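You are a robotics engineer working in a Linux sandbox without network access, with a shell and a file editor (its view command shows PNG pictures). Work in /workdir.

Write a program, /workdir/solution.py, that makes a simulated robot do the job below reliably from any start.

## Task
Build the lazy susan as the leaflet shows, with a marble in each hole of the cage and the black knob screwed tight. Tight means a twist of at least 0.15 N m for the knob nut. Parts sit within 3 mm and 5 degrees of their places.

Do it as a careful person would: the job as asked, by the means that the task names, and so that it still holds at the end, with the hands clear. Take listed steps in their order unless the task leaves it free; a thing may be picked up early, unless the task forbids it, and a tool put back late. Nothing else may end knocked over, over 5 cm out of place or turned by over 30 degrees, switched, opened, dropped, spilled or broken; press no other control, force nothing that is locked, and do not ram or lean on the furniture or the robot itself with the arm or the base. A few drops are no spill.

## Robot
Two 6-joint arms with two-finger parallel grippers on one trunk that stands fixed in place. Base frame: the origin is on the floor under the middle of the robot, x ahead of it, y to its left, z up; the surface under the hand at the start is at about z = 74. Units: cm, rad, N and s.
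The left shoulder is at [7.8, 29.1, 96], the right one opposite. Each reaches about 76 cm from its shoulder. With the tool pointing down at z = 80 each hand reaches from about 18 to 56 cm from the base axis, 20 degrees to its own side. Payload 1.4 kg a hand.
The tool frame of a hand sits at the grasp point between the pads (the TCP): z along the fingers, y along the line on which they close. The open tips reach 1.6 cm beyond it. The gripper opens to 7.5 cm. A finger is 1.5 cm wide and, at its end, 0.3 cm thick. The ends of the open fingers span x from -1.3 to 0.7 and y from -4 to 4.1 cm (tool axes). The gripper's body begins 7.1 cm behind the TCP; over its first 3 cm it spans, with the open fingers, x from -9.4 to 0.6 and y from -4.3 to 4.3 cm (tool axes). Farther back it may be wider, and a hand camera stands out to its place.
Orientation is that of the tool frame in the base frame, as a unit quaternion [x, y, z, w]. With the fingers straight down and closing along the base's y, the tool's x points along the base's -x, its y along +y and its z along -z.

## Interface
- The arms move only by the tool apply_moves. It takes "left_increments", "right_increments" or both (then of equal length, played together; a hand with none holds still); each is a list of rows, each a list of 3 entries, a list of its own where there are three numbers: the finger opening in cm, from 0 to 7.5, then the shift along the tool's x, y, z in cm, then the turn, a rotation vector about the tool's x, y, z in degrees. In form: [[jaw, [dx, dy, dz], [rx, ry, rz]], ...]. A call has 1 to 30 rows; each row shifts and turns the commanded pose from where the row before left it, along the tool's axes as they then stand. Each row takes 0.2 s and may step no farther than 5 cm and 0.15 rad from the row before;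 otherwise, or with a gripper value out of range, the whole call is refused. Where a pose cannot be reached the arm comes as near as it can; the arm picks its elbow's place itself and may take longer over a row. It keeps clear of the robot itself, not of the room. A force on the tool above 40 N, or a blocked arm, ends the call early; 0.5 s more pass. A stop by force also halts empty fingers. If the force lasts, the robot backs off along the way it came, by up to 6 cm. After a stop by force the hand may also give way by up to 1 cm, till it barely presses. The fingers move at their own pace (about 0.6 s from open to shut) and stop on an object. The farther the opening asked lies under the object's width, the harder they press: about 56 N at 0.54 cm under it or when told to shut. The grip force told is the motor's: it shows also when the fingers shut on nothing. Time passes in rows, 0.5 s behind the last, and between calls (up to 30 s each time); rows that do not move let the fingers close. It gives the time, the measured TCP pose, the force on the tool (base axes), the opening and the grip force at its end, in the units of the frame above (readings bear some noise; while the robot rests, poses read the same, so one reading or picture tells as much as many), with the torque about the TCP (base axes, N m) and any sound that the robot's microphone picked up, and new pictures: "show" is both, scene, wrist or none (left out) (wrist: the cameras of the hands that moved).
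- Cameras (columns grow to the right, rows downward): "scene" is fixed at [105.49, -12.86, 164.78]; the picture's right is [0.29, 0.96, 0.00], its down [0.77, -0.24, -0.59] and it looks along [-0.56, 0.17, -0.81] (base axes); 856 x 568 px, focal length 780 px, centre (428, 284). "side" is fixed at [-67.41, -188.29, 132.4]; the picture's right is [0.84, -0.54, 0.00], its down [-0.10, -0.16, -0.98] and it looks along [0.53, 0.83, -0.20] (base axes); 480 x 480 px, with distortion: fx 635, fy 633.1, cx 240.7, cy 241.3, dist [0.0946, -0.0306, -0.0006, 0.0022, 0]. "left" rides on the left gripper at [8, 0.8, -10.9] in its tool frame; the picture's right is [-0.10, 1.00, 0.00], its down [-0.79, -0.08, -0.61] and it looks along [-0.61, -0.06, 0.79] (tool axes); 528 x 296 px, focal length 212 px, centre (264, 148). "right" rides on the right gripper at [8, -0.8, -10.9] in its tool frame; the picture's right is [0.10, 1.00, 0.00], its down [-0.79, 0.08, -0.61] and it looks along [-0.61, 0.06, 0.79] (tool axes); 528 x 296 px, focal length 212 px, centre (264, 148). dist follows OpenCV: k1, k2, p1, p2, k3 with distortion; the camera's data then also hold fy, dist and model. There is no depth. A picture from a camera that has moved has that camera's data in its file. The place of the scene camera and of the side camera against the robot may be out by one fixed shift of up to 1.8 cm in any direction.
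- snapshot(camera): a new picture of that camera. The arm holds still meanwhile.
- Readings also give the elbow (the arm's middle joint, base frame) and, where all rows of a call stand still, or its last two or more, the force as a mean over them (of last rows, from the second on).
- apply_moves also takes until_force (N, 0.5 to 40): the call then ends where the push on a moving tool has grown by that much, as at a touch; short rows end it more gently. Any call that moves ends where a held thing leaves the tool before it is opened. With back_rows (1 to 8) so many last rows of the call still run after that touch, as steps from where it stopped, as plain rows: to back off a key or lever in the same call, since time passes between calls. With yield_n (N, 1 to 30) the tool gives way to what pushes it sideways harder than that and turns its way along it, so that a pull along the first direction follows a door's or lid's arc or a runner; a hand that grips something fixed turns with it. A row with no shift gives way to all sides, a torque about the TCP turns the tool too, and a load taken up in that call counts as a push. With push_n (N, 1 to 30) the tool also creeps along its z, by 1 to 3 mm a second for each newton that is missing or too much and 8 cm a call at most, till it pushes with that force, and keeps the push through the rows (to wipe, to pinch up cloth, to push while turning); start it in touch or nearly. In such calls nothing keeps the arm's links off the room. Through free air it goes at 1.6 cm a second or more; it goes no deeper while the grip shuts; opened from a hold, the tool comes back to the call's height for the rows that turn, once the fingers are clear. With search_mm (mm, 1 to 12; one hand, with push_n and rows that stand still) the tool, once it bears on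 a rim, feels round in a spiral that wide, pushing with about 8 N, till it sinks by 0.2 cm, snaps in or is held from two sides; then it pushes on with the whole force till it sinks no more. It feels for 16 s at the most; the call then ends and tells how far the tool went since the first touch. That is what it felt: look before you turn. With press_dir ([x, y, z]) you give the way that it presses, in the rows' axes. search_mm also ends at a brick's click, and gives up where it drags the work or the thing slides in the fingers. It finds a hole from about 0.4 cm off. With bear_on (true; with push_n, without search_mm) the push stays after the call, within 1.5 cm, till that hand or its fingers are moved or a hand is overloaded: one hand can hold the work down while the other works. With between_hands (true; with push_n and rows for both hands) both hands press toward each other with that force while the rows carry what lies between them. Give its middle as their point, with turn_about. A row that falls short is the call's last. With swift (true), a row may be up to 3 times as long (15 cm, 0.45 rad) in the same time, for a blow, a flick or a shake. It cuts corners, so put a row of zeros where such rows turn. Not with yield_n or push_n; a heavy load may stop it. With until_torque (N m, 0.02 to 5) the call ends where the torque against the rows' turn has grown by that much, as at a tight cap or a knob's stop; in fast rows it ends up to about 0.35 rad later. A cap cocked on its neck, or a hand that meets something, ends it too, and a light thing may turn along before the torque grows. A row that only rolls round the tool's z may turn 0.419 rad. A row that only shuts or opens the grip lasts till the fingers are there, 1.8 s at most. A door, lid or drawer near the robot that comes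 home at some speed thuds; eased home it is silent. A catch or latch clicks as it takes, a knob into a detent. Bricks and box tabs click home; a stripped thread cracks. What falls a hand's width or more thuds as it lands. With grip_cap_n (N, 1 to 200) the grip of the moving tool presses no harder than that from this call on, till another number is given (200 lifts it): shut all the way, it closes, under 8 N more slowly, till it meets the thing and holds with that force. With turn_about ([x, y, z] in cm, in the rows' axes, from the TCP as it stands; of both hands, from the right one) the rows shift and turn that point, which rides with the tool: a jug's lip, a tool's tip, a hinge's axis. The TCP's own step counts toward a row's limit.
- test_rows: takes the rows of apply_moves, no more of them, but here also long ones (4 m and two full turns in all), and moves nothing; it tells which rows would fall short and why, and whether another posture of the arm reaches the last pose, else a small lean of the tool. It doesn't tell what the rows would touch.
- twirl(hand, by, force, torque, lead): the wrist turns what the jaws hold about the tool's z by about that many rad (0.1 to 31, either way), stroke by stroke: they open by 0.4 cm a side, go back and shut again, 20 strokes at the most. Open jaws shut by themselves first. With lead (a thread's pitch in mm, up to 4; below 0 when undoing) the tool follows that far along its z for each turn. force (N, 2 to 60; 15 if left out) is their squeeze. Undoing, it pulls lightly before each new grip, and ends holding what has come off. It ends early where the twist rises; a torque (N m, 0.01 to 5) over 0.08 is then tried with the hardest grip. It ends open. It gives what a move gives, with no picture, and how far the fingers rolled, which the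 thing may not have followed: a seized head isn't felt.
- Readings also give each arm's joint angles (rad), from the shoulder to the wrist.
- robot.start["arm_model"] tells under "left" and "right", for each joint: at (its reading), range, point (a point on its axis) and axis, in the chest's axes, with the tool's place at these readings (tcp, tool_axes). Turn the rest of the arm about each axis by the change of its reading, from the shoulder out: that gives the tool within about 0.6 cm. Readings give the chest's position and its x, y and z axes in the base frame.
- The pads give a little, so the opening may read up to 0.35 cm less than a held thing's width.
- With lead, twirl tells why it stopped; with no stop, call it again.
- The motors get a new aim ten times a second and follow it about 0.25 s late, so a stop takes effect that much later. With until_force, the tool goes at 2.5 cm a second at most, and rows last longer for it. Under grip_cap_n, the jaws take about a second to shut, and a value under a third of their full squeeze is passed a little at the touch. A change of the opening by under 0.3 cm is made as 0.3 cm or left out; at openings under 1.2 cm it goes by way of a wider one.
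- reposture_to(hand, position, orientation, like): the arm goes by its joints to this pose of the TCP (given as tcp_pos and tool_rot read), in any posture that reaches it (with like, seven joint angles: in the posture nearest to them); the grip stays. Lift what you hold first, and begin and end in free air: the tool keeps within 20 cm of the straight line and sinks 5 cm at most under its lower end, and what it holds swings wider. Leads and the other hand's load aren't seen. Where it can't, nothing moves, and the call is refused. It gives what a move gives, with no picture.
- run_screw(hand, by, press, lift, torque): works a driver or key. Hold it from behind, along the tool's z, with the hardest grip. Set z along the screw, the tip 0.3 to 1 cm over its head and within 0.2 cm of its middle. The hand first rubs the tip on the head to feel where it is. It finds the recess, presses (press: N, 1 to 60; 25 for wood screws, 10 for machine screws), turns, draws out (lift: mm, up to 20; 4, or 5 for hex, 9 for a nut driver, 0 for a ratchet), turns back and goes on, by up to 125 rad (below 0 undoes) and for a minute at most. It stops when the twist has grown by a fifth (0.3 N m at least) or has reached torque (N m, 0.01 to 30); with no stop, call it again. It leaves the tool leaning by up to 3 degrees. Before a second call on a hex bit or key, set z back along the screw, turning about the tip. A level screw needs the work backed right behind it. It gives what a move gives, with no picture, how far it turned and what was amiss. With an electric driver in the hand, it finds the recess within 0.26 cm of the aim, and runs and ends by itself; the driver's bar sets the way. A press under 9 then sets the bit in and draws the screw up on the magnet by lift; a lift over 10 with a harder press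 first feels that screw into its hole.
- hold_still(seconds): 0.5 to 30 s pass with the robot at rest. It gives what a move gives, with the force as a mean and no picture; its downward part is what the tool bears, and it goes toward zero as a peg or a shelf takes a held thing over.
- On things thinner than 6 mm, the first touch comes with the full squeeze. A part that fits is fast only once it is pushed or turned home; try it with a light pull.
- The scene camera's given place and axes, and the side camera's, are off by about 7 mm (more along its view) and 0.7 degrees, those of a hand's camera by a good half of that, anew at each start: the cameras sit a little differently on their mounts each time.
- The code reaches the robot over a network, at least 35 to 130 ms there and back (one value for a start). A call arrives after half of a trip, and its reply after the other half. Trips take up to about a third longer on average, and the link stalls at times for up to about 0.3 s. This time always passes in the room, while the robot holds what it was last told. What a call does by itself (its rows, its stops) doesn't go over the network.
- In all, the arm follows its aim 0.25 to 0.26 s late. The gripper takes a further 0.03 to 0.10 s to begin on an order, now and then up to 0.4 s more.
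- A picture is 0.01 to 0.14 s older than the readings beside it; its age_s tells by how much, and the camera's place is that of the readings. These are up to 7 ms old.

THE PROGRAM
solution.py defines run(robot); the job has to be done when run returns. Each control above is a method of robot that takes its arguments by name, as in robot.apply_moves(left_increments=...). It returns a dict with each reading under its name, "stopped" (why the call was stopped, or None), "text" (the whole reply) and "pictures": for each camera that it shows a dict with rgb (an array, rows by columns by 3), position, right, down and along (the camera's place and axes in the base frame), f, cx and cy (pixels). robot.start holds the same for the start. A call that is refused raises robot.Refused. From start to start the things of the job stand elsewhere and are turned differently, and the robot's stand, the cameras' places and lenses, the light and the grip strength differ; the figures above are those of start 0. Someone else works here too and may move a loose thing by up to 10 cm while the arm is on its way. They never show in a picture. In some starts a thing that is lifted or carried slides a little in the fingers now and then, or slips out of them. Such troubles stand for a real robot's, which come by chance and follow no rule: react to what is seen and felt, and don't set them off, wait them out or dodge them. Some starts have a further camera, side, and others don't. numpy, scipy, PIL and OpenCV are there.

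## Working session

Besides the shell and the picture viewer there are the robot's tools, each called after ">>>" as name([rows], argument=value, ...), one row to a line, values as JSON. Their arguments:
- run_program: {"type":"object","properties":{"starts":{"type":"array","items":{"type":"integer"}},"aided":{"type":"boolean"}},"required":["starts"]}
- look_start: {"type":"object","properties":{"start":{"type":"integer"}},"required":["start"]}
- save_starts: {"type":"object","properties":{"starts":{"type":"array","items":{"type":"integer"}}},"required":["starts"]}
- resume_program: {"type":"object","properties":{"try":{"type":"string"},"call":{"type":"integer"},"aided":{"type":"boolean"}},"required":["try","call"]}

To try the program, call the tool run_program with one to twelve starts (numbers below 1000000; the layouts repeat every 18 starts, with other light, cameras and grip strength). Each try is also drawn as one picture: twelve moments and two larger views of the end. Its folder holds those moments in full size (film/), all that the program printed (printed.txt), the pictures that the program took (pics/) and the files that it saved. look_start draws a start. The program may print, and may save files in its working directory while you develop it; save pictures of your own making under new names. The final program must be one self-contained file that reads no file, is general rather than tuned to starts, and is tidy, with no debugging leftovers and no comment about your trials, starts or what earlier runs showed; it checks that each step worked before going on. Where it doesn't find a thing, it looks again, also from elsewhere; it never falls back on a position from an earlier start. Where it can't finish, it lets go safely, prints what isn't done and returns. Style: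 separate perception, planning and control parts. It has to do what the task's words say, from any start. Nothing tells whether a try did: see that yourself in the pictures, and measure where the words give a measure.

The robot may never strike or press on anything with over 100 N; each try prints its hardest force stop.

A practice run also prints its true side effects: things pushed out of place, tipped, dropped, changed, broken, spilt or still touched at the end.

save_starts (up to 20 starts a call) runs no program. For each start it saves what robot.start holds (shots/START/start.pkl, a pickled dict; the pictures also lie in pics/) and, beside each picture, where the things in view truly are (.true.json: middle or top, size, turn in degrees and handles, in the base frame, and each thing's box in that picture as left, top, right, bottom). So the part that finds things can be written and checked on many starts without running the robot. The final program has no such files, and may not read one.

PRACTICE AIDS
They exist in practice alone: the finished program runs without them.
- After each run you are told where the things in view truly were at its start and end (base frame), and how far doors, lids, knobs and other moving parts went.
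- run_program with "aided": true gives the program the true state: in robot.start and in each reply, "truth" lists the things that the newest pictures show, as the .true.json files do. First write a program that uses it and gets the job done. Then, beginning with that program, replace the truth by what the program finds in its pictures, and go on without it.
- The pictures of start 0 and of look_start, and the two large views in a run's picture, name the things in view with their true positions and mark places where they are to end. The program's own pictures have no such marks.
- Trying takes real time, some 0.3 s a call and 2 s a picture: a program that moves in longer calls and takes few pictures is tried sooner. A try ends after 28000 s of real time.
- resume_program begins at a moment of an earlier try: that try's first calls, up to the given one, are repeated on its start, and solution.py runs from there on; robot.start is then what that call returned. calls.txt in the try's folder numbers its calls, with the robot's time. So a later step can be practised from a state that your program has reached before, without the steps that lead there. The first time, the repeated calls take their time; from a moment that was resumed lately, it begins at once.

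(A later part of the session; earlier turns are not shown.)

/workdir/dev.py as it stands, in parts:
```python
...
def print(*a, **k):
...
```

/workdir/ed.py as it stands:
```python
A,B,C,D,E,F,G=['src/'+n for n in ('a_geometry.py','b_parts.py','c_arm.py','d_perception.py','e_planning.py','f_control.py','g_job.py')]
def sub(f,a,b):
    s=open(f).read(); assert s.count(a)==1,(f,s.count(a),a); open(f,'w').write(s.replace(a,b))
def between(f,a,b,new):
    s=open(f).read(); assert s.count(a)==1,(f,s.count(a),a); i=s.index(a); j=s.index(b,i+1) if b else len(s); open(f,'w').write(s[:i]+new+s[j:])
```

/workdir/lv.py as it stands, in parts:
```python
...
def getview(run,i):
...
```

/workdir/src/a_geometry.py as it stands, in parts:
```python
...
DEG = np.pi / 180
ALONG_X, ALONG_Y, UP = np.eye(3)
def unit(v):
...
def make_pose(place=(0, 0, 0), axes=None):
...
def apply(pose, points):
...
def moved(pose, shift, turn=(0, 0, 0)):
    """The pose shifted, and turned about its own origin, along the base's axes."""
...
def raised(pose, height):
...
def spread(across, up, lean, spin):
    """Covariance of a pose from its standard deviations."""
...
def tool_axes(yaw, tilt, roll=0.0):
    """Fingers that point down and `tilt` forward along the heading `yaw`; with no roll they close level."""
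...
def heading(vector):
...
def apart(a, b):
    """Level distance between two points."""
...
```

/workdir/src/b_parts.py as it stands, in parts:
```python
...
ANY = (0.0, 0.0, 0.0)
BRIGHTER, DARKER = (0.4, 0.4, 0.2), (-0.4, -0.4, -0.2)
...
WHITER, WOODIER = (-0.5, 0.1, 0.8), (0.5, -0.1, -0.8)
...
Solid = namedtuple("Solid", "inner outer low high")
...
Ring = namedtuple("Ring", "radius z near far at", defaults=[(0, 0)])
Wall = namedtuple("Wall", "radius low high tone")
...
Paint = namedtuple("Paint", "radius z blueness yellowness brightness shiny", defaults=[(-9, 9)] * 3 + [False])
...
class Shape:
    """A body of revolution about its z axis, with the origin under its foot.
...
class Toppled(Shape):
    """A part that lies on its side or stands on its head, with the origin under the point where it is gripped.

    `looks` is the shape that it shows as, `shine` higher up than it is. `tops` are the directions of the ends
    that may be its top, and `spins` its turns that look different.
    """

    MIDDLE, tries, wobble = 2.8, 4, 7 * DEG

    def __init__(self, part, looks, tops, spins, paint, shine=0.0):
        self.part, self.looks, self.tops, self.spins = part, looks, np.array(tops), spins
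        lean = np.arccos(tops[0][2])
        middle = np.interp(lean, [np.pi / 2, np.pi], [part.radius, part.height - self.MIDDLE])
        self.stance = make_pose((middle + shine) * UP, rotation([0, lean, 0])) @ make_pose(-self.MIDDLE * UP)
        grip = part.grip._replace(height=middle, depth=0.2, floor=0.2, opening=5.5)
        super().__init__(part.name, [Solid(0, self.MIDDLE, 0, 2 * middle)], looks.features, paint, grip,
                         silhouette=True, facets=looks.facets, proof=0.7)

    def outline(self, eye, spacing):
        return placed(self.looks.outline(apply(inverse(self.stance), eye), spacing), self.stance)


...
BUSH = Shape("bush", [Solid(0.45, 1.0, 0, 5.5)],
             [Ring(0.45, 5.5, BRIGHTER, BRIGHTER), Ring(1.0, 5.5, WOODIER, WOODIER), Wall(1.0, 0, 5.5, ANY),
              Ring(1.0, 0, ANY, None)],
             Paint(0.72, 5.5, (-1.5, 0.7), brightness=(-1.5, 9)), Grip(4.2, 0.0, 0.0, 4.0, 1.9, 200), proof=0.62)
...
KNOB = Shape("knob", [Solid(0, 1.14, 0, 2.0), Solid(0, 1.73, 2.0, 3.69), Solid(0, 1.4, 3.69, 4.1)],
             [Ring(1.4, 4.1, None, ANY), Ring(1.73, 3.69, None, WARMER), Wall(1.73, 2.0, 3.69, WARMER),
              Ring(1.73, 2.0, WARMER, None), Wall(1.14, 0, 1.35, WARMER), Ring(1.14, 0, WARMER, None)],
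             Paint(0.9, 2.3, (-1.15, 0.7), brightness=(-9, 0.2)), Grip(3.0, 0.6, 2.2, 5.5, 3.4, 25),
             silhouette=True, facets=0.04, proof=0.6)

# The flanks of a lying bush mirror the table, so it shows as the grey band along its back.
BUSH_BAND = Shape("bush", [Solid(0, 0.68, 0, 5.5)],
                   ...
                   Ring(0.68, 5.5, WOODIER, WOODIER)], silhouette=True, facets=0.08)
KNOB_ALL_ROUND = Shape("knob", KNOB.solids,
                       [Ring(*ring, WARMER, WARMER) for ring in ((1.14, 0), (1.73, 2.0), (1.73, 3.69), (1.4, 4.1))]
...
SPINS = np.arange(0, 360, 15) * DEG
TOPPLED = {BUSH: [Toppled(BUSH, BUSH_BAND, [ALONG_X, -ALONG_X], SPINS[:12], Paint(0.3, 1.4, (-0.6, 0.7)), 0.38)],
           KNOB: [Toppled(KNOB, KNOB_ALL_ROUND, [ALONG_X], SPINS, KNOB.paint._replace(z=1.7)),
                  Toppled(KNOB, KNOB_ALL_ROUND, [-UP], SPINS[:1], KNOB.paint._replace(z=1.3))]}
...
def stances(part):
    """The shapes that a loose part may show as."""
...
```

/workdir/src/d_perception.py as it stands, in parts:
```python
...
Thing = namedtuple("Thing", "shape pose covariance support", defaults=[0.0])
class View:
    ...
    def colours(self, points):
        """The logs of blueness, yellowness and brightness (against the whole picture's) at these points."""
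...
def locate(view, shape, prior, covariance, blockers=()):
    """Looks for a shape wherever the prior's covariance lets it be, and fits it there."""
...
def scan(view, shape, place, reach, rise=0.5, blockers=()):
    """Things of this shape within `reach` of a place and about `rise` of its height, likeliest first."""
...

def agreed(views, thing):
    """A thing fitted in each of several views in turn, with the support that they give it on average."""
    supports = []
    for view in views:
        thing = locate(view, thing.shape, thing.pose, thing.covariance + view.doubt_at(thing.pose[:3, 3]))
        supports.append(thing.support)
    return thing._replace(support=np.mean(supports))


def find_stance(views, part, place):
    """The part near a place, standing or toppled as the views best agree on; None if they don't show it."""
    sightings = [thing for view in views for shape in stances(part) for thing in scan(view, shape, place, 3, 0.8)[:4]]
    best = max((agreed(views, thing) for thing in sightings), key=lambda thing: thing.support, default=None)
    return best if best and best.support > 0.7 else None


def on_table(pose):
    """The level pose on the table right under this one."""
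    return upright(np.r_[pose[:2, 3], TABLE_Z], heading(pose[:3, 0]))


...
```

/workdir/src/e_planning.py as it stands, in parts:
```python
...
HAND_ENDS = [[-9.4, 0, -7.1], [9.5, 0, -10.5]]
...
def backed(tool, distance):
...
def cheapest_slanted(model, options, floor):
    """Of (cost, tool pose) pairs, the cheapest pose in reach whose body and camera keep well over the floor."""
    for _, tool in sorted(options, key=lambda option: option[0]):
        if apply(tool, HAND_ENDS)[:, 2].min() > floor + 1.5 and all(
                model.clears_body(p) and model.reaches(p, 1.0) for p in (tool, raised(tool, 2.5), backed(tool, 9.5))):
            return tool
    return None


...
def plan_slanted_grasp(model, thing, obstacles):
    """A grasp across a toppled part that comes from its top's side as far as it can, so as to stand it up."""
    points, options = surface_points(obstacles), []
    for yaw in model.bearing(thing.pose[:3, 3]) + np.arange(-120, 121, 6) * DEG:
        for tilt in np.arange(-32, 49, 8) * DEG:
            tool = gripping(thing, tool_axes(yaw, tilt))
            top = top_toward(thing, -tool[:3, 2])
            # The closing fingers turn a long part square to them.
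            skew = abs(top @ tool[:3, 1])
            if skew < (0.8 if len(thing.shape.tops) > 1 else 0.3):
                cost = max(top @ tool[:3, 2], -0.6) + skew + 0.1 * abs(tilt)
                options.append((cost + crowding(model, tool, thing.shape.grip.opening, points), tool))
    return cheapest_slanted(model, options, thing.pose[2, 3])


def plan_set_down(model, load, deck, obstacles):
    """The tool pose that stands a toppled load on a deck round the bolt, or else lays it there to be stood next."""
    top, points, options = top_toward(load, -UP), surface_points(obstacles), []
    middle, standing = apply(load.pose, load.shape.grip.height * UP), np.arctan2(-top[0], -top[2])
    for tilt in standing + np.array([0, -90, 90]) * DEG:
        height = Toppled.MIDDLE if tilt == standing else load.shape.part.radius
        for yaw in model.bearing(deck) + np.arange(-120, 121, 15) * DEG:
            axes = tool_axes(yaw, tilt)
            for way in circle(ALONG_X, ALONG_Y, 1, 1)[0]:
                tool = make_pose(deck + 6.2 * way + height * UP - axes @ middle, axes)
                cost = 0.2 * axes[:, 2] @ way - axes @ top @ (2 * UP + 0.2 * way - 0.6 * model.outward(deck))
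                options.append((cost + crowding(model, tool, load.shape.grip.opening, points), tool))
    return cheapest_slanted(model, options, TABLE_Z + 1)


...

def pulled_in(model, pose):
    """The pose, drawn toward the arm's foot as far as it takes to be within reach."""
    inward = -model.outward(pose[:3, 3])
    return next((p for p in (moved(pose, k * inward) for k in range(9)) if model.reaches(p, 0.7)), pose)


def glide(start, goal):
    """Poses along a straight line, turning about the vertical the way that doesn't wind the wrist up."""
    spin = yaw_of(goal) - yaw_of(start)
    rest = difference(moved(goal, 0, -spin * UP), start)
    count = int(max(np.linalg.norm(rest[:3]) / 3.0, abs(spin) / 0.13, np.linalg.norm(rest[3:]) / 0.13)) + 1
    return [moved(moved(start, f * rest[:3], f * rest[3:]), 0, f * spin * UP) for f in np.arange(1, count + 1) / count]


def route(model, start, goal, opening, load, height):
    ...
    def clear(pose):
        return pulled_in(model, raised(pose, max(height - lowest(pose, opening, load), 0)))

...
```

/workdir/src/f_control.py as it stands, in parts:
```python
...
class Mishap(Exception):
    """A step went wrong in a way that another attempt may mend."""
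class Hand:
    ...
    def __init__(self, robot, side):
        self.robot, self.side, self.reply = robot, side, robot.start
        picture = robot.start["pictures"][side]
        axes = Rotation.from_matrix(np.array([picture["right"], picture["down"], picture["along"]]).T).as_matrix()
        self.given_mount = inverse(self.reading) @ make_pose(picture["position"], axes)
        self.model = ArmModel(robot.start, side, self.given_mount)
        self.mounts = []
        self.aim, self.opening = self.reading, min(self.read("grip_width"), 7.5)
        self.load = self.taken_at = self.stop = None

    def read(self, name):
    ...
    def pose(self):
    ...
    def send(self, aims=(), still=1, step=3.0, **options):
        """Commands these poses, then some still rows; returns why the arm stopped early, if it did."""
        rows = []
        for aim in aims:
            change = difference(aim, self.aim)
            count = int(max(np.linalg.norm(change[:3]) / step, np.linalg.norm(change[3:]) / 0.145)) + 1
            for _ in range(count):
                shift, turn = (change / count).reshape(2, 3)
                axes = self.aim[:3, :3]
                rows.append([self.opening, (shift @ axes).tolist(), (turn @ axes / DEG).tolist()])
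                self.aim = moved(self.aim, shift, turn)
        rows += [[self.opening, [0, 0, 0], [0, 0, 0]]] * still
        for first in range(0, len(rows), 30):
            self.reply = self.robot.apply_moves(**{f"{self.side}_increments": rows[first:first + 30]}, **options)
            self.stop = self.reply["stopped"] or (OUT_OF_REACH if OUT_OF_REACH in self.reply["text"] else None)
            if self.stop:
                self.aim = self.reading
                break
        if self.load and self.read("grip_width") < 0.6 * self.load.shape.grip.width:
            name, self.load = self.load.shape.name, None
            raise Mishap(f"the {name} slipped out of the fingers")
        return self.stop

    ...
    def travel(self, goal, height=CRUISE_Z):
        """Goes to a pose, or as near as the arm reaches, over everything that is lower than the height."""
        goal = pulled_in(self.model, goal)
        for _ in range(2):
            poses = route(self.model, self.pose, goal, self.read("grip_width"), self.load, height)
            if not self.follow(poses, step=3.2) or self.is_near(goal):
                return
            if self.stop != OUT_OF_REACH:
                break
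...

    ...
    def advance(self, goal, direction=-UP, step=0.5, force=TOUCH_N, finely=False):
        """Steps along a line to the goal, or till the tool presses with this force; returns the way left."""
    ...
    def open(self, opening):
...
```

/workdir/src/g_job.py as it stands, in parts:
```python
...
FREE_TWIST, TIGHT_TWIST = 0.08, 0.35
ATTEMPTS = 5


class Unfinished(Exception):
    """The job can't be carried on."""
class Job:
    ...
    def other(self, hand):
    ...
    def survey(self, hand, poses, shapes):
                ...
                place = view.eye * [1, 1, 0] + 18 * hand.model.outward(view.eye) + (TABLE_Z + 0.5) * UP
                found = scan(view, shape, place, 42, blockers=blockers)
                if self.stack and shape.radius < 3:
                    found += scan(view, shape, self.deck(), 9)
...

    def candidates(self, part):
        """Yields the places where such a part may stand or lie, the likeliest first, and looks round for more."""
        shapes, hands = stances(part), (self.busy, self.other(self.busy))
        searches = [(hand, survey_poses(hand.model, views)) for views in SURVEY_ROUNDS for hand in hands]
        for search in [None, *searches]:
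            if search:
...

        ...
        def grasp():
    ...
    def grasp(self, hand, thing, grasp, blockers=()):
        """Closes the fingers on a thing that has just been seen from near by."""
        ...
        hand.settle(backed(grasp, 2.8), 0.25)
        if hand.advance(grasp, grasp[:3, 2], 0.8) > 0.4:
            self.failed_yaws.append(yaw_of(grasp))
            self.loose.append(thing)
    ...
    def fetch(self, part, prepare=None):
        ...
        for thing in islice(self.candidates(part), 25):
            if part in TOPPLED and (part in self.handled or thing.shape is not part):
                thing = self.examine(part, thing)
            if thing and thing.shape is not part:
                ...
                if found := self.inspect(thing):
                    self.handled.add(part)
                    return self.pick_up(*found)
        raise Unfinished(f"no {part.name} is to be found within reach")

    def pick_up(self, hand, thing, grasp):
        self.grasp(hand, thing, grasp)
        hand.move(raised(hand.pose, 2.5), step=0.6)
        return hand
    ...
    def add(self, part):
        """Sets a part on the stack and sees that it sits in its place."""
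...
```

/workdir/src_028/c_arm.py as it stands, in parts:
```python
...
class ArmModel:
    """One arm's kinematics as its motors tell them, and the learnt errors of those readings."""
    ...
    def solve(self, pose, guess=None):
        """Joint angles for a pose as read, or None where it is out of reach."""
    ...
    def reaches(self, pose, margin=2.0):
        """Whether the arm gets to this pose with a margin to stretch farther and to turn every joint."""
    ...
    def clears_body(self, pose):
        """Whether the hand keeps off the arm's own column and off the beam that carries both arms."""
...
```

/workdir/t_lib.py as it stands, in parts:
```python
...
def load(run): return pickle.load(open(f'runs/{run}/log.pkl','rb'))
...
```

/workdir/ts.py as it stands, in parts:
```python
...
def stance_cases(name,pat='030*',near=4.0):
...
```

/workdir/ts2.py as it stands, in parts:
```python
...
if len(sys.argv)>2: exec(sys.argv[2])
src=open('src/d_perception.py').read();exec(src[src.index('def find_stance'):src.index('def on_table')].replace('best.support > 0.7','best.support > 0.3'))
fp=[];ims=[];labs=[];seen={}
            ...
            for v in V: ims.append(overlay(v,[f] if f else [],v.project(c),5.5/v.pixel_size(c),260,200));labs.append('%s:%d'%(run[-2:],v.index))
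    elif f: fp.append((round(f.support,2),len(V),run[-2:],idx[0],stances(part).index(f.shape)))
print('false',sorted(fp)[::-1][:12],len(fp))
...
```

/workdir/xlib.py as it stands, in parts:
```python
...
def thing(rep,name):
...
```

```bash
cd /workdir && python - <<'E'
from ed import *
between(D,"def agreed(views, thing):","def find_stance",'''def agreed(views, thing):
    """A thing where the sight lines to its fits in several views meet, with the mean of their support."""
    shape, covariance = thing.shape, spread(0.4, 0.5, thing.shape.wobble, 8 * DEG)
    fits = [locate(view, shape, thing.pose, covariance) for view in views]
    middles = np.array([apply(fit.pose, shape.grip.height * UP) for fit in fits])
    sights = unit(middles - [view.eye for view in views])
    weights = [(fit.support + 0.01) ** 4 * (np.eye(3) - 0.98 * np.outer(s, s)) for fit, s in zip(fits, sights)]
    middle = np.linalg.solve(sum(weights), np.einsum("kab,kb->a", weights, middles))
    best = np.argmax([fit.support for fit in fits])
    return Thing(shape, moved(fits[best].pose, middle - middles[best]), spread(0.25, 0.25, shape.wobble, 5 * DEG),
                 np.mean([fit.support for fit in fits]))


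''')
between(B,"# The flanks of a lying bush","KNOB_ALL_ROUND =",'''BUSH_ALL_ROUND = Shape("bush", BUSH.solids, [Wall(1.0, 0, 5.5, ANY)] + [
    Ring(radius, z, tone, tone) for radius, tone in ((1.0, ANY), (0.45, BRIGHTER)) for z in (0, 5.5)])
# On bare wood the flanks of a lying bush mirror the table, and it shows as the grey band along its back.
BUSH_BAND = Shape("bush", [Solid(0, 0.66, 0, 5.5)],
                  [Wall(0.66, 0, 2.75, WOODIER), Wall(0.66, 2.75, 5.5, WOODIER), Ring(0.66, 0, WOODIER, WOODIER),
                   Ring(0.66, 5.5, WOODIER, WOODIER)], silhouette=True, facets=0.08)
''')
sub(B,"TOPPLED = {BUSH: [Toppled(BUSH, BUSH_BAND, [ALONG_X, -ALONG_X], SPINS[:12], Paint(0.3, 1.4, (-0.6, 0.7)), 0.38)],","""TOPPLED = {BUSH: [Toppled(BUSH, looks, [ALONG_X, -ALONG_X], SPINS[:12], Paint(0.3, 1.5, (-0.8, 0.7)), shine)
                  for looks, shine in ((BUSH_ALL_ROUND, 0.0), (BUSH_BAND, 0.38))],""")
sub(B,"facets=looks.facets, proof=0.7)","facets=looks.facets, proof=0.6)")
E
sed -i 's/fp.append((round(f.support,2)/fp.append((float(round(f.support,2))/' ts2.py
time python ts2.py bush; python ts2.py knob
```

```text
06 [55, 56, 57] tilt 90 2 sup 0.94 err [-1.67  0.43 -0.13] hd -1 lean 5
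06 [71, 72, 73] tilt 90 2 sup 0.95 err [-1.71  0.51 -0.28] hd -2 lean 9
06 [82, 83, 84] tilt 90 2 sup 0.95 err [-1.64  0.46 -0.1 ] hd 1 lean 6
07 [52] tilt 0 0 sup 1.00 err [-0.25 -1.15 -0.09] hd 2 lean 0
08 [55, 56] tilt 90 1 sup 0.86 err [ 0.93  0.62 -0.21] hd 1 lean 2
08 [60, 61] tilt 90 2 sup 0.87 err [ 1.23  0.29 -0.23] hd -7 lean 8
08 [65, 66] tilt 90 2 sup 0.95 err [1.05 0.72 0.01] hd -6 lean 10
09 [56, 57, 58] tilt 90 2 sup 0.74 err [-0.73 -0.29  0.17] hd 3 lean 12
09 [65, 66, 67] tilt 90 2 sup 0.90 err [-0.56 -0.25 -0.11] hd -1 lean 6
09 [72, 73, 74] tilt 90 2 sup 0.71 err [-0.91 -0.42  0.38] hd 8 lean 13
10 [55, 56, 57] tilt 90 2 sup 0.90 err [ 1.87  0.25 -0.21] hd -1 lean 0
10 [72, 73, 74] tilt 90 2 sup 0.85 err [1.74 0.21 0.04] hd -1 lean 12
10 [79, 80, 81] tilt 90 2 sup 0.94 err [1.61 0.14 0.19] hd 4 lean 15
11 [56, 57, 58] tilt 90 1 sup 0.77 err [-0.26 -0.28 -0.2 ] hd -2 lean 2
11 [60, 61, 62] tilt 0 0 sup 0.94 err [-0.15 -0.11  0.01] hd 42 lean 1
12 [52, 53, 54] tilt 81 1 sup 0.73 err [-0.33 -0.64 -1.24] hd 42 lean 7
12 [64, 65, 66] tilt 81 1 sup 0.77 err [-0.47 -0.36 -0.49] hd 42 lean 8
12 [70, 71, 72] tilt 81 1 sup 0.77 err [-0.49 -0.33 -0.55] hd 42 lean 7
13 [53, 54, 55] tilt 0 0 sup 0.89 err [-0.04 -0.12  0.15] hd -53 lean 0
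14 [52, 53, 54] tilt 110 2 sup 0.67 err [-0.21  0.56  0.16] hd -8 lean 14
14 [83, 84, 85] tilt 110 2 sup 0.68 err [-0.28  0.68  0.14] hd -9 lean 10
15 [53] tilt 0 0 sup 0.98 err [ 0.68  1.08 -0.39] hd -7 lean 1
16 [53, 54, 55] tilt 90 1 sup 0.72 err [ 0.25  0.61 -1.17] hd -1 lean 3
16 [78, 79, 80] tilt 90 2 sup 0.64 err [0.11 0.26 0.31] hd -8 lean 11
16 [104, 105, 106] tilt 90 1 sup 0.64 err [-0.42  0.58 -0.82] hd 1 lean 4
17 [58] tilt 90 2 sup 1.00 err [-0.02 -0.51 -0.57] hd -5 lean 8
17 [75] tilt 90 2 sup 1.00 err [ 0.14 -0.52 -1.07] hd -4 lean 7
17 [117] tilt 90 2 sup 1.00 err [ 0.12 -0.38 -0.98] hd -5 lean 8
false [(0.78, 1, '06', 91, 2), (0.75, 1, '17', 110, 2), (0.74, 3, '09', 105, 2), (0.73, 1, '17', 63, 1), (0.72, 3, '09', 53, 2), (0.72, 3, '06', 68, 2), (0.72, 1, '17', 62, 2), (0.72, 1, '09', 125, 2), (0.71, 3, '06', 65, 1), (0.7, 3, '10', 82, 2), (0.7, 2, '09', 133, 2), (0.68, 3, '08', 102, 2)] 58
06 [133, 134, 135] tilt 0 0 sup 1.00 err [-2.01  0.17  0.17] hd 19 lean 0
07 [63, 64, 65] tilt 90 1 sup 0.90 err [-1.08 -0.22  0.42] hd -0 lean 4
07 [67, 68, 69] tilt 90 1 sup 0.90 err [-0.85 -1.    0.28] hd -1 lean 5
07 [71, 72, 73] tilt 0 0 sup 0.99 err [-0.45 -0.46  0.3 ] hd -80 lean 0
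08 [124, 125, 126] tilt 90 1 sup 0.96 err [0.26 0.92 0.31] hd 0 lean 3
08 [128, 129, 130] tilt 90 1 sup 0.96 err [-0.07 -0.31  0.29] hd -0 lean 5
08 [132, 133, 134] tilt 0 2 sup 1.00 err [0.09 0.31 1.08] hd -52 lean 10
09 [156, 157, 158] tilt 90 1 sup 0.90 err [-0.23 -0.81  0.05] hd 3 lean 11
09 [160, 161, 162] tilt 90 1 sup 0.92 err [-0.16 -0.77 -0.  ] hd 3 lean 11
09 [164, 165, 166] tilt 90 1 sup 0.93 err [-0.18 -0.78 -0.02] hd 3 lean 10
12 [92, 93, 94] tilt 90 1 sup 0.98 err [-0.02  0.55  0.34] hd 0 lean 4
12 [99, 100, 101] tilt 90 1 sup 0.96 err [-0.15 -0.73  0.06] hd 0 lean 7
12 [103, 104, 105] tilt 90 1 sup 0.97 err [-0.79 -0.65  0.28] hd 0 lean 5
13 [69, 70, 71] tilt 0 2 sup 0.99 err [ 0.15 -0.18  0.96] hd 58 lean 11
14 [121, 122, 123] tilt 90 1 sup 0.94 err [-0.83  0.13  0.3 ] hd 0 lean 5
14 [128, 129, 130] tilt 90 1 sup 0.92 err [-0.51  0.31  0.14] hd -0 lean 3
14 [138, 139, 140] tilt 90 1 sup 0.93 err [-0.5   0.28  0.12] hd -0 lean 3
15 [67, 68, 69] tilt 90 1 sup 0.81 err [ 1.2   0.5  -0.67] hd 1 lean 3
15 [91, 92, 93] tilt 90 2 sup 0.76 err [ 1.02  0.8  -0.05] hd 18 lean 14
15 [98, 99, 100] tilt 90 1 sup 0.80 err [ 1.13  0.52 -0.7 ] hd 1 lean 7
17 [145, 146, 147] tilt 90 1 sup 0.91 err [-0.8  -0.96  0.29] hd 0 lean 5
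17 [155, 156, 157] tilt 90 1 sup 0.93 err [-0.89 -0.97  0.19] hd 0 lean 6
17 [159, 160, 161] tilt 90 1 sup 0.93 err [-0.94 -0.92  0.3 ] hd 1 lean 6
false [(0.68, 3, '12', 109, 1), (0.65, 3, '12', 106, 1), (0.63, 3, '12', 132, 1), (0.54, 3, '15', 64, 1), (0.54, 3, '11', 69, 1), (0.52, 3, '14', 172, 1), (0.51, 3, '15', 127, 1), (0.47, 3, '12', 119, 1), (0.42, 3, '17', 138, 1), (0.42, 3, '15', 159, 1)] 10
real	1m2.240s
user	1m1.712s
sys	0m0.374s
```

```bash
cd /workdir && cat > t2.py <<'E'
from ts import *
S=TOPPLED[BUSH][1]
for run,idx,place,t,hit,r in stance_cases('bush'):
    if hit and t['tilt']>20 and len(idx)==3 and (run[-2:],idx[0]) in [('16',53),('14',52),('12',52),('09',56),('06',55),('11',56)]:
        c=np.array(t['centre'])+{'06':[-1.7,.45,0],'09':[-.6,-.25,0],'16':[0,.3,0],'14':[-.2,.5,0],'12':[0,0,0],'11':[-.26,-.28,0]}[run[-2:]]
        for i in idx:
            v=getview(run,i);hd=(t['yaw']+90)*DEG;side=np.array([-np.sin(hd),np.cos(hd),0])
            col=v.colours(c+[0,0,.4]+np.arange(-1.4,1.5,.35)[:,None]*side)
            print(run[-2:],i,'blue',col[0].round(1),'bright',col[2].round(1))
E
python t2.py
```

```text
06 55 blue [-1.1 -0.6 -0.2 -0.2 -0.1 -0.1 -0.4 -1.2 -1.3] bright [-1.  -1.1  0.2  0.5  1.1  1.1 -0.4 -0.9 -0.9]
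06 56 blue [-1.1 -1.  -0.5 -0.1 -0.1 -0.1 -0.2 -0.9 -1. ] bright [-1.4 -1.4 -0.9  0.8  0.7  1.2  0.4 -0.6 -0.6]
06 57 blue [-1.3 -1.  -0.4 -0.2 -0.2 -0.1 -0.3 -0.9 -1.2] bright [-1.9 -1.3 -0.8 -0.1  0.9  1.1  0.1 -0.3 -0.3]
09 56 blue [-1.3 -1.3 -0.5 -0.1 -0.2 -0.2 -0.4 -0.7 -1.4] bright [-0.4 -0.4  0.2  1.   0.3  0.  -0.3 -1.9 -2.1]
09 57 blue [-1.3 -1.3 -0.3 -0.  -0.2 -0.3 -0.4 -0.7 -1.6] bright [-0.4 -0.4  0.6  1.   0.1 -0.5 -1.1 -1.7 -2.6]
09 58 blue [-1.2 -1.1 -0.2 -0.  -0.  -0.2 -0.4 -0.5 -1.4] bright [ 0.1  0.1  1.   1.3  1.2 -0.2 -0.6 -1.2 -1.8]
11 56 blue [-0.9 -0.8 -0.3 -0.2 -0.2 -0.6 -1.1 -1.2 -1.4] bright [ 0.5 -0.   0.1  0.5  0.7 -1.4 -0.6 -1.  -1.2]
11 57 blue [-0.9 -0.8 -0.4 -0.2 -0.2 -0.3 -0.9 -1.1 -1.1] bright [ 0.3  0.1 -0.2  0.7  0.7 -0.5 -1.1 -0.5 -0.2]
11 58 blue [-0.9 -0.8 -0.4 -0.2 -0.2 -0.2 -0.9 -1.  -1. ] bright [ 0.1 -0.3 -0.3  0.5  1.1  0.6 -1.2  0.   0.1]
12 52 blue [-0.8 -0.6 -0.4 -0.1 -0.5 -0.7 -1.  -1.1 -1.2] bright [-1.  -1.  -0.7  0.6 -0.3 -0.1  0.1  0.2  0.3]
12 53 blue [-0.6 -0.3 -0.2 -0.  -0.2 -0.6 -0.9 -0.9 -1. ] bright [-1.5 -1.2 -0.9  0.5 -0.1 -0.4 -0.3 -0.2  0. ]
12 54 blue [-0.9 -0.7 -0.1 -0.1 -0.  -0.3 -0.6 -0.6 -0.8] bright [-1.2 -1.2 -0.1 -0.1  0.9  0.3  0.7  0.3 -0.6]
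14 52 blue [-1.2 -0.5 -0.  -0.  -0.2 -1.  -1.3 -1.6 -1.5] bright [-0.2 -0.2  1.2  0.9 -0.7 -1.5 -1.1 -2.1 -2.3]
14 53 blue [-1.1 -0.4  0.1  0.1 -0.1 -0.5 -1.1 -1.3 -1.1] bright [-0.3 -0.1  1.2  1.2  0.2 -1.2 -1.2 -1.9 -2.3]
14 54 blue [-1.  -0.9 -0.1  0.  -0.  -0.6 -1.  -1.  -1. ] bright [ 0.1 -0.2  1.4  1.6  1.4 -0.7 -0.8 -0.9 -0.9]
16 53 blue [-1.1 -1.2 -0.6 -0.1 -0.  -0.1 -0.6 -1.  -1.1] bright [-1.9 -2.  -2.  -0.6  0.9  0.2 -0.4 -0.4 -0.4]
16 54 blue [-0.9 -1.  -0.5 -0.1  0.  -0.1 -0.4 -0.9 -1. ] bright [-1.8 -1.9 -1.8 -0.9 -0.  -0.5 -0.5 -0.7 -0.5]
16 55 blue [-0.9 -0.9 -0.2  0.   0.  -0.1 -0.5 -0.9 -1. ] bright [-1.2 -1.4 -1.2 -0.2  0.6  0.1 -0.2 -0.4 -0.2]
```

```bash
cd /workdir && cat > ts3.py <<'E'
from ts import *
from multiprocessing import Pool
src=open('src/d_perception.py').read();exec(src[src.index('def find_stance'):src.index('def on_table')].replace('best.support > 0.7','best.support > 0.3'))
C=[];seen={}
for run,idx,place,t,hit,r in stance_cases('bush'):
    if hit and (seen.get(run,0)>=2 or t['tilt']<20): continue
    seen[run]=seen.get(run,0)+hit
    if hit or len(idx)==3 and idx[0]%3==0: C.append((run,idx,place,t,hit))
def go(a):
    tone,r,fac,shine,wob=a;T=globals()[tone]
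    band=Shape('bush',[Solid(0,r,0,5.5)],[Wall(r,0,2.75,T),Wall(r,2.75,5.5,T),Ring(r,0,T,T),Ring(r,5.5,T,T)],silhouette=True,facets=fac)
    S=Toppled(BUSH,band,[ALONG_X,-ALONG_X],SPINS[:12],Paint(.3,1.4,(-.6,.7)),shine);S.wobble=wob*DEG;S.proof=.5
    globals()['stances']=lambda p:[S]
    H=[];Z=[];F=[];D=[]
    for run,idx,place,t,hit in C:
        f=find_stance([getview(run,i) for i in idx],BUSH,place)
        if hit: H.append(f.support if f else 0);Z.append(apply(f.pose,UP)[2]-t['centre'][2] if f else 0);D.append((heading(f.pose[:3,0])/DEG-t['yaw'])%180-90 if f else 0)
        else: F.append(f.support if f else 0)
    return a,np.round(100*np.array(H)).astype(int),np.round(Z,1),np.round(D).astype(int),np.sort(F)[::-1][:4]
print([c[0][-2:] for c in C if c[4]])
for r in Pool(2).imap(go,eval(sys.argv[1])): print(r[0],'sup',r[1],'false',r[4],'\n   z',r[2],'\n   hd',r[3])
E
OMP_NUM_THREADS=1 python ts3.py "[('REDDER',.8,.1,.25,4),('REDDER',.72,.15,.3,4),('REDDER',.8,.2,.25,4),('WOODIER',.72,.15,.3,4)]"
```

```text
['06', '06', '08', '08', '09', '09', '10', '10', '11', '12', '12', '14', '14', '16', '16', '17', '17']
('REDDER', 0.8, 0.1, 0.25, 4) sup [78 75 63 61 92 82 69 90 66 75 79 57 59 70 71 89 92] false [0.64 0.61 0.59 0.55] 
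   z [-0.1 -0.   0.4 -0.2  0.1  0.  -0.3  0.4 -0.  -0.   0.1 -0.2 -0.3  0.2 -0.2 -1.  -1.6] 
   hd [  1   3   1   9   0   2   0   3  -2  39  37 -13 -12   4  -1  -7  -5]
('REDDER', 0.72, 0.15, 0.3, 4) sup [89 87 67 73 84 84 78 87 76 89 86 60 61 89 84 99 98] false [0.7  0.69 0.63 0.62] 
   z [ 0.  -0.1 -0.3  0.3  0.1 -0.  -0.2  0.5  0.  -0.   0.  -0.4 -0.3  0.4  0.2 -0.7 -0.9] 
   hd [  0   1  18  -4   1  -1  -1   3  -3  39  38 -12 -11  -2  -4  -5  -5]
('REDDER', 0.8, 0.2, 0.25, 4) sup [ 93  86  62  62  94  78  75  94  75  87  83  58  62  77  71  99 100] false [0.68 0.67 0.67 0.61] 
   z [-0.1 -0.1  0.   0.7  0.1  0.1 -0.2  0.6  0.  -0.1  0.  -0.2 -0.2  0.4  0.2 -0.7 -1.2] 
   hd [  0   4   0   9   0   2  -1   1  -5  39  37 -14 -12   4   0  -5  -4]
('WOODIER', 0.72, 0.15, 0.3, 4) sup [ 96  94  78  85  89  87  89  96  75  75  66  70  77  75  66 100 100] false [0.74 0.67 0.64 0.63] 
   z [-0.1 -0.4  0.1 -0.1  0.  -0.  -0.2  0.3 -0.2  0.1  0.3  0.2  0.1  0.3  0.1 -0.7 -1.1] 
   hd [  0  -1   2  -8   2   2  -1   2  -4  41  41 -13 -10  -2  -8  -5  -4]
```

```bash
cd /workdir && sed -i "s/T=globals()\[tone\]/T=globals().get(tone,tone)/" ts3.py && OMP_NUM_THREADS=1 python ts3.py "[((.65,-.05,-.8),.72,.15,.3,4),((.7,0,-.8),.72,.15,.3,7)]"; sed -n 1,30p src/c_arm.py; cat > t3.py <<'E'
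from lv import *
st=pickle.load(open('shots/2/start.pkl','rb'))
for side,p,y,t in [('right',[25.9,-7.4,81.8],49,34),('right',[24.37,-6.02,81.26],53,32),('right',[24.95,-6.67,81.25],51,32),('right',[24.1,-8.8,83.4],50,39),('right',[27.33,4.7,83.6],170,18),('right',[22.82,-7.87,83.48],53,40),('right',[6.7,-41.7,89.45],-57,1),('left',[12.5,23.8,88.9],-4,1),('right',[22.28,-16.5,87.54],37,38),('right',[16.96,-37.1,94.2],-22,15)]:
    M=ArmModel(st,side,np.eye(4));P=make_pose(p,tool_axes(y*DEG,t*DEG))
    c=apply(P,M.HAND_CORNERS)-M.foot;k=c[:,2]<-5.4;j=c[:,2]<15
    print(side,p,M.foot,'beam x',c[k][c[k][:,0].argmin()],'col %.1f'%np.hypot(*c[j].T[:2]).min(),'body',apply(P,[-9.4,0,-7.1])-M.foot,apply(P,[-9.4,0,-12])-M.foot)
E
python t3.py
```

```text
['06', '06', '08', '08', '09', '09', '10', '10', '11', '12', '12', '14', '14', '16', '16', '17', '17']
((0.65, -0.05, -0.8), 0.72, 0.15, 0.3, 4) sup [ 94  95  78  81  89  86  88  95  80  82  88  70  72  69  71 100 100] false [0.73 0.69 0.63 0.59] 
   z [-0.1 -0.2  0.1 -0.1  0.1 -0.1 -0.2  0.2  0.1 -0.1  0.1 -0.1  0.   0.8 -0.1 -0.7 -1.1] 
   hd [  1   0   1  -7   3   2  -1   2   4  39  37 -15 -12   4  -8  -5  -4]
((0.7, 0, -0.8), 0.72, 0.15, 0.3, 7) sup [ 96  96  73  75  88  88  87  95  74  85  83  67  67  84  79 100 100] false [0.71 0.7  0.66 0.65] 
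   z [ 0.  -0.2  0.2  0.2  0.1 -0.  -0.2  0.6  0.3 -0.1 -0.  -0.  -0.   0.3 -0.1 -0.6 -1. ] 
   hd [  0   1   1  -2   2  -1  -1   9   4  40  43 -17  -9  -7  -7  -6  -6]
# ---------------------------------------------------------------- arm model

JOINTS = [0, 1, 3, 4, 5, 6]
# A level thing on the table as a hand's camera saw it. Sightings with one `landmark` share its place.
Sighting = namedtuple("Sighting", "joints reading in_camera covariance landmark")


class ArmModel:
    """One arm's kinematics as its motors tell them, and the learnt errors of those readings."""

    # Joint offsets, give under the arm's weight, camera shift and turn, the foot's shift and turn.
    ERROR_SIGMA = np.r_[np.array([0.5, 1, 1, 3, 3, 3]) * DEG, np.array([0.15, 0.2, 0.5, 1]) * DEG,
                        [0.1] * 3, [0.3 * DEG] * 3, 0.2, 0.2, 0.4, 0.4 * DEG, 0.7 * DEG, 0.2 * DEG]
    LINK_MASSES = np.array([1.4, 1.0, 0.5, 0.9])
    HAND_CORNERS = [[x, side * y, z] for side in (-1, 1)
                    for x, y, z in [(0, 4.5, 0), (1, 7, -7), (-7, 6, -8), (9.5, 0, -10.5)]]

    def __init__(self, start, side, mount):
        model = start["arm_model"][side]
        chest = make_pose(start["chest position"], np.array(start["chest axes"]).T)
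        self.home = np.array(model["at"])[JOINTS]
        self.limits = np.array(model["range"])[JOINTS]
        self.points = apply(chest, np.array(model["point"])[JOINTS])
        self.axes = unit(np.array(model["axis"])[JOINTS] @ chest[:3, :3].T)
        axes = Rotation.from_matrix(np.array(model["tool_axes"]).T).as_matrix()
        self.tool = chest @ make_pose(model["tcp"], axes)
        self.foot = self.points[0]
        self.errors = np.zeros(len(self.ERROR_SIGMA))
        self.covariance = np.diag(self.ERROR_SIGMA ** 2)
        self.mount = mount
right [25.9, -7.4, 81.8] [  6.01 -30.    91.92] beam x [10.87 12.23 -6.73] col 16.4 body [22.4  25.49  1.02] [20.6  23.42  5.08]
right [24.37, -6.02, 81.26] [  6.01 -30.    91.92] beam x [10.16 13.1  -6.79] col 16.6 body [20.9  27.34  0.34] [19.33 25.27  4.5 ]
right [24.95, -6.67, 81.25] [  6.01 -30.    91.92] beam x [10.37 12.75 -6.8 ] col 16.4 body [21.59 26.6   0.33] [19.96 24.59  4.49]
right [24.1, -8.8, 83.4] [  6.01 -30.    91.92] beam x [ 9.1  10.48 -6.34] col 13.9 body [19.92 23.38  2.91] [17.93 21.01  6.72]
right [27.33, 4.7, 83.6] [  6.01 -30.    91.92] beam x [20.54 30.27 -8.32] col 33.7 body [14.68 35.87  1.34] [16.17 35.61  6.  ]
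right [22.82, -7.87, 83.48] [  6.01 -30.    91.92] beam x [ 8.37 10.93 -6.5 ] col 13.8 body [18.4  24.24  3.04] [16.5  21.72  6.79]Traceback (most recent call last):
  File "/workdir/t3.py", line 6, in <module>
    print(side,p,M.foot,'beam x',c[k][c[k][:,0].argmin()],'col %.1f'%np.hypot(*c[j].T[:2]).min(),'body',apply(P,[-9.4,0,-7.1])-M.foot,apply(P,[-9.4,0,-12])-M.foot)
                                      ~~~~~~~~~~~~~~~~^^
ValueError: attempt to get argmin of an empty sequence
```

```bash
cd /workdir && cat > t3.py <<'E'
from lv import *
st=pickle.load(open('shots/2/start.pkl','rb'))
for side,p,y,t in [('right',[6.7,-41.7,89.45],-57,1),('right',[5.76,-42.13,89.18],-61,1),('left',[12.5,23.8,88.9],-4,1),('right',[22.28,-16.5,87.54],37,38),('right',[16.96,-37.1,94.2],-22,15)]:
    M=ArmModel(st,side,np.eye(4));P=make_pose(p,tool_axes(y*DEG,t*DEG))
    c=apply(P,M.HAND_CORNERS)-M.foot
    print(side,p,M.clears_body(P),c[[0,3,4]].round(1).tolist(),'col %.1f'%np.hypot(*c.T[:2]).min())
E
python t3.py; for r in 3011 3015 3010 3016; do f=runs/030_start$r/say.txt; echo == $r; n=$(grep -n "PRINT.*out of reach" $f | tail -5 | head -1 | cut -d: -f1); sed -n "$((n-6)),$((n+3))p" $f | grep -v -E "EXTRA|FIT|LOOK" | sed -E 's/ +/ /g; s/ lag .* w [0-9.]+//; s/(left|right) hand out of reach, approached as far as the arm can//; s/(stops so|hardest).*//' | cut -c1-190; done
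```

```text
right [6.7, -41.7, 89.45] False [[-3.1, -14.1, -2.5], [-4.6, -3.6, 7.9], [4.5, -9.2, -2.5]] col 5.8
right [5.76, -42.13, 89.18] False [[-4.2, -14.3, -2.7], [-4.9, -3.7, 7.6], [3.7, -9.9, -2.7]] col 6.1
left [12.5, 23.8, 88.9] False [[6.2, -10.7, -3.0], [-3.2, -5.5, 7.3], [6.8, -1.7, -3.0]] col 5.9
right [22.28, -16.5, 87.54] False [[19.0, 9.9, -4.4], [5.1, 5.1, -2.0], [13.6, 17.1, -4.4]] col 7.2
right [16.96, -37.1, 94.2] False [[9.3, -11.3, 2.3], [-0.1, -2.6, 10.0], [12.6, -2.9, 2.3]] col 2.6
== 3011
 762.7 c356 STANCE [110, 111, 112] knob at [ -3.54 -47.54 75.18] NONE true [25.6, -21.0, 1.7] tilt 90 0.4s
 765.0 c357 . r travel<examine<fetch n 19 p [ 5.76 -42.13 89.18] yt -61 1 : row 6 (row 6: the arm would meet the robot's body; short by 2.7 cm and 0.0 rad)
 766.0 c358 . r travel<examine<fetch n 15 p [ 5.88 -42.07 89.17] yt -61 1 : row 2 (row 2: the arm would meet the robot's body; short by 2.7 cm and 0.0 rad)
 766.0 c358 PRINT Trying again: the right arm stopped: out of reach.
 767.2 c359 . r travel<rest<work_with n 20 p [ 6.71 -41.71 89.44] yt -57 2 : row 2 (row 2: the arm would meet the robot's body; short by 0.6 cm and 0.052 rad)
 768.4 c360 . r travel<rest<work_with n 19 p [ 6.7 -41.68 89.45] yt -57 1 : row 2 (row 2: the arm would meet the robot's body; short by 1.6 cm and 0.14 rad)
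== 3015
 719.3 c332 STANCE [108, 109, 110] knob at [18.04 53.47 74.55] NONE true [47.2, -48.0, 75.7] tilt 90 0.4s
 725.9 c333 . l travel<rest<work_with n 27 p [27.06 34.33 97.02] yt -57 22 
 729.6 c334 . r travel<examine<fetch n 30 p [ 16.96 -37.1 94.21] yt -22 15 : row 14 (row 14: the arm would meet the robot's body; short by 0.8 cm and 0.105 rad)
 730.8 c335 . r travel<examine<fetch n 24 p [ 16.93 -37.13 94.21] yt -22 15 : row 2 (row 2: the arm would meet the robot's body; short by 1.0 cm and 0.122 rad)
 730.8 c335 PRINT Trying again: the right arm stopped: out of reach.
 734.6 c336 . r travel<rest<work_with n 15 p [ 27. -32.02 97. ] yt 63 22 
 737.9 c337 . l travel<examine<fetch n 13 p [15.14 10.44 88.95] yt -126 1 
 738.6 c338 . l look<look<examine n 1 p [15.15 10.43 88.95] yt -126 1 
== 3010
1132.2 c517 PRINT Trying again: the left arm stopped: out of reach.
1133.4 c518 . l travel<rest<work_with n 13 p [21.32 26.37 89.8 ] yt 9 6 : row 2 (row 2: the arm would meet the robot's body; short by 1.1 cm and 0.122 rad) 
1134.5 c519 . l travel<rest<work_with n 13 p [21.32 26.37 89.8 ] yt 9 6 : row 2 (row 2: the arm would meet the robot's body; short by 1.1 cm and 0.122 rad) 
1134.5 c519 PRINT Trying again: the left arm stopped: out of reach.
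1135.7 c520 . l travel<rest<work_with n 13 p [21.32 26.38 89.8 ] yt 9 6 : row 2 (row 2: the arm would meet the robot's body; short by 1.1 cm and 0.122 rad) 
1136.8 c521 . l travel<rest<work_with n 13 p [21.32 26.38 89.79] yt 9 6 : row 2 (row 2: the arm would meet the robot's body; short by 1.1 cm and 0.122 rad) 
== 3016
 874.8 c368 PRINT Trying again: the left arm stopped: out of reach.
 875.9 c369 . l travel<rest<work_with n 9 p [17.01 21.33 92.3 ] yt -23 7 : row 2 (row 2: the arm would meet the robot's body; short by 3.0 cm and 0.122 rad) 
 877.0 c370 . l travel<rest<work_with n 9 p [17.01 21.33 92.3 ] yt -23 7 : row 2 (row 2: the arm would meet the robot's body; short by 3.0 cm and 0.122 rad) 
 877.0 c370 PRINT Trying again: the left arm stopped: out of reach.
 878.1 c371 . l travel<rest<work_with n 9 p [16.93 21.35 92.38] yt -23 7 : row 2 (row 2: the arm would meet the robot's body; short by 2.9 cm and 0.122 rad) 
 879.1 c372 . l travel<rest<work_with n 9 p [16.93 21.35 92.38] yt -23 7 : row 2 (row 2: the arm would meet the robot's body; short by 2.9 cm and 0.122 rad) 
```

```bash
cd /workdir && python - <<'E'
from ed import *
import re
between(B,"BUSH_ALL_ROUND =","KNOB_ALL_ROUND =",'''# The flanks of a lying bush mirror what it lies on, so it shows as the grey band along its back.
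LESS_GREY = (0.67, -0.03, -0.8)
BUSH_BAND = Shape("bush", [Solid(0, 0.72, 0, 5.5)],
                  [Wall(0.72, 0, 2.75, LESS_GREY), Wall(0.72, 2.75, 5.5, LESS_GREY)]
                  + [Ring(0.72, z, LESS_GREY, LESS_GREY) for z in (0, 5.5)], silhouette=True, facets=0.15)
''')
between(B,"TOPPLED = {BUSH:","           KNOB: [Toppled(",'''TOPPLED = {BUSH: [Toppled(BUSH, BUSH_BAND, [ALONG_X, -ALONG_X], SPINS[:12], Paint(0.3, 1.4, (-0.6, 0.7)), 0.3)],
''')
sub(B,"2.8, 4, 7 * DEG","2.8, 4, 5 * DEG")
sub(D,'''    best = max((agreed(views, thing) for thing in sightings), key=lambda thing: thing.support, default=None)
    return best if best and best.support > 0.7 else None
''','''    likely = [thing for thing in (agreed(views, sighting) for sighting in sightings) if thing.support > 0.68]
    return max(likely, key=lambda thing: thing.support + 0.06 * (thing.shape is part), default=None)
''')
between(E,"def pulled_in(","def glide(",'''def in_reach(model, pose):
    """The pose, drawn toward the arm's foot or pushed off the robot's body as far as it takes to get there."""
    outward = model.outward(pose[:3, 3])
    way = -outward if model.clears_body(pose) else unit(outward + ALONG_X)
    shifted = (moved(pose, k * way) for k in range(13))
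    return next((p for p in shifted if model.clears_body(p) and model.reaches(p, 0.7)), pose)


''')
sub(E,"pulled_in(model, raised","in_reach(model, raised")
sub(F,"pulled_in(self.model","in_reach(self.model")
sub(E,'''        if apply(tool, HAND_ENDS)[:, 2].min() > floor + 1.5 and all(
                model.clears_body(p) and model.reaches(p, 1.0) for p in (tool, raised(tool, 2.5), backed(tool, 9.5))):
''','''        way = [raised(tool, 2.5)] + [backed(tool, distance) for distance in (0, 2.5, 5, 7)]
        if apply(tool, HAND_ENDS)[:, 2].min() > floor + 1.5 and all(
                model.clears_body(moved(pose, -1.5 * ALONG_X)) and model.reaches(pose, 1.0) for pose in way):
''')
sub(E,"np.arange(-120, 121, 6) * DEG","np.arange(-108, 109, 6) * DEG")
sub(E,"np.arange(-120, 121, 15) * DEG","np.arange(-90, 91, 15) * DEG")
sub(F,"        self.load = self.taken_at = self.stop = None\n","        self.load = self.taken_at = self.carried_to = self.stop = None\n")
sub(F,'''        if self.load and self.read("grip_width") < 0.6 * self.load.shape.grip.width:
            name, self.load = self.load.shape.name, None
            raise Mishap(f"the {name} slipped out of the fingers")
''','''        if self.load:
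            self.carried_to = self.pose[:3, 3]
            if self.read("grip_width") < 0.6 * self.load.shape.grip.width:
                name, self.load = self.load.shape.name, None
                raise Mishap(f"the {name} slipped out of the fingers")
''')
sub(G,"ATTEMPTS = 5\n","ATTEMPTS = 5\n# How far from where it left the fingers a part is looked for on its side.\nROLL = 24.0\n")
sub(G,'''                found = scan(view, shape, place, 42, blockers=blockers)
''','''                if isinstance(shape, Toppled):
                    place[:2] = self.busy.carried_to[:2]
                found = scan(view, shape, place, ROLL if isinstance(shape, Toppled) else 42, blockers=blockers)
''')
sub(G,"        shapes, hands = stances(part), (self.busy, self.other(self.busy))\n","        shapes, hands = stances(part) if part in self.handled else [part], (self.busy, self.other(self.busy))\n")
sub(G,'''            if part in TOPPLED and (part in self.handled or thing.shape is not part):
''','''            fell_here = part in self.handled and apart(thing.pose[:3, 3], self.busy.carried_to) < ROLL
            if thing.shape is not part or fell_here and part in TOPPLED:
''')
sub(G,'''                    self.handled.add(part)
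                    return self.pick_up(*found)
''','''                    return self.pick_up(part, *found)
''')
sub(G,'''    def pick_up(self, hand, thing, grasp):
        self.grasp(hand, thing, grasp)
''','''    def pick_up(self, part, hand, thing, grasp):
        self.handled.add(part)
        self.busy, hand.carried_to = hand, grasp[:3, 3]
        self.grasp(hand, thing, grasp)
''')
sub(G,'''        self.handled.add(part)
        self.pick_up(hand, thing, grasp)
''','''        self.pick_up(part, hand, thing, grasp)
''')
sub(G,'''        if hand.advance(grasp, grasp[:3, 2], 0.8) > 0.4:
''','''        if hand.advance(grasp, grasp[:3, 2], 0.8) > (1.4 if isinstance(thing.shape, Toppled) else 0.4):
''')
E
grep -n "pulled_in" src/* *.py | grep -v solution; sed -n '/def grasp(self/,/def release/p' src/g_job.py
```

```text
r20.py:13:    for goal in (backed(G,9.5),pulled_in(m,backed(G,9.5))):
sol_023_dev.py:832:def pulled_in(model, pose):
sol_023_dev.py:848:    ends = [pulled_in(model, raised(pose, max(height - lowest(pose, opening, load), 0))) for pose in (start, goal)]
    def grasp(self, hand, thing, grasp, blockers=()):
        """Closes the fingers on a thing that has just been seen from near by."""
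        grip, name = thing.shape.grip, thing.shape.name
        if abs(yaw_of(grasp) - yaw_of(hand.pose)) > 10 * DEG:
            hand.move(backed(grasp, 7))
        hand.move(backed(grasp, 3.3), step=1.5)
        seen = recognise(hand.look(), thing, blockers)
        if isinstance(thing.shape, Toppled):
            thing = seen or thing
        elif seen:
            thing = at_rest(seen)
        else:
            self.loose.append(thing)
            raise Mishap(f"the {name} is no longer where it was")
        grasp = gripping(thing, grasp[:3, :3])
        hand.settle(backed(grasp, 2.8), 0.25)
        if hand.advance(grasp, grasp[:3, 2], 0.8) > (1.4 if isinstance(thing.shape, Toppled) else 0.4):
            self.failed_yaws.append(yaw_of(grasp))
            self.loose.append(thing)
            raise Mishap(f"the fingers met something beside the {name}")
        hand.ease()
        if abs(hand.shut(grip.force) - grip.width) > 0.35:
            self.loose.append(thing)
            raise Mishap(f"the fingers didn't close on the {name}")
        held = inverse(hand.pose) @ thing.pose
        held[1, 3] -= apply(held, grip.height * UP)[1]
        hand.load, hand.taken_at, self.failed_yaws, self.busy = thing._replace(pose=held), hand.pose, [], hand

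    def fetch(self, part, prepare=None):
        """Finds such a part and lifts it upright; returns the hand that holds it."""
        for thing in islice(self.candidates(part), 25):
            fell_here = part in self.handled and apart(thing.pose[:3, 3], self.busy.carried_to) < ROLL
            if thing.shape is not part or fell_here and part in TOPPLED:
                thing = self.examine(part, thing)
            if thing and thing.shape is not part:
                self.stand_up(part, thing)
            elif thing:
                if prepare:
                    prepare(thing)
                if found := self.inspect(thing):
                    return self.pick_up(part, *found)
        raise Unfinished(f"no {part.name} is to be found within reach")

    def pick_up(self, part, hand, thing, grasp):
        self.handled.add(part)
        self.busy, hand.carried_to = hand, grasp[:3, 3]
        self.grasp(hand, thing, grasp)
        hand.move(raised(hand.pose, 2.5), step=0.6)
        return hand

    def examine(self, part, thing):
        """Looks from several sides at a part that may have toppled; returns it as it lies, or None."""
        hand, place, views = self.work_with(self.nearest(thing)), thing.pose[:3, 3], []
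        hand.open(7.5)
        for swing in (-55, 0, 55):
            pose = viewpoint(hand.model, place + UP, swing, 0, 0, 0, 26)
            if pose is not None:
                hand.travel(pose)
                views.append(hand.look())
        self.forget([other for other in self.loose if other.shape in stances(part)
                     and apart(other.pose[:3, 3], place) < 3])
        found = find_stance(views, part, place)
        return found if found and self.is_loose(found) else None

    def stand_up(self, part, thing):
        """Picks a toppled part up, turns it toward upright and leaves it on the stack's deck."""
        hand = self.nearest(thing)
        grasp = plan_slanted_grasp(hand.model, thing, self.obstacles())
        if grasp is None:
            return
        self.work_with(hand).open(thing.shape.grip.opening)
        hand.travel(backed(grasp, 7))
        self.pick_up(part, hand, thing, grasp)
        pose = plan_set_down(hand.model, hand.load, self.deck(), self.obstacles())
        if pose is None:
            raise Mishap(f"there is no room to stand the {part.name} up")
        hand.travel(self.overlook(hand))
        hand.travel(raised(pose, 2.5), CRUISE_Z + 1)
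        hand.settle(raised(pose, 2), 0.3)
        hand.advance(raised(pose, -1.5), step=0.3, force=7)
        place = apply(hand.pose @ hand.load.pose, thing.shape.grip.height * UP)
        self.release(hand)
        self.loose.append(Thing(part, upright(np.r_[place[:2], self.deck()[2]]), thing.covariance, 1.0))

    def release(self, hand, opening=None):
```

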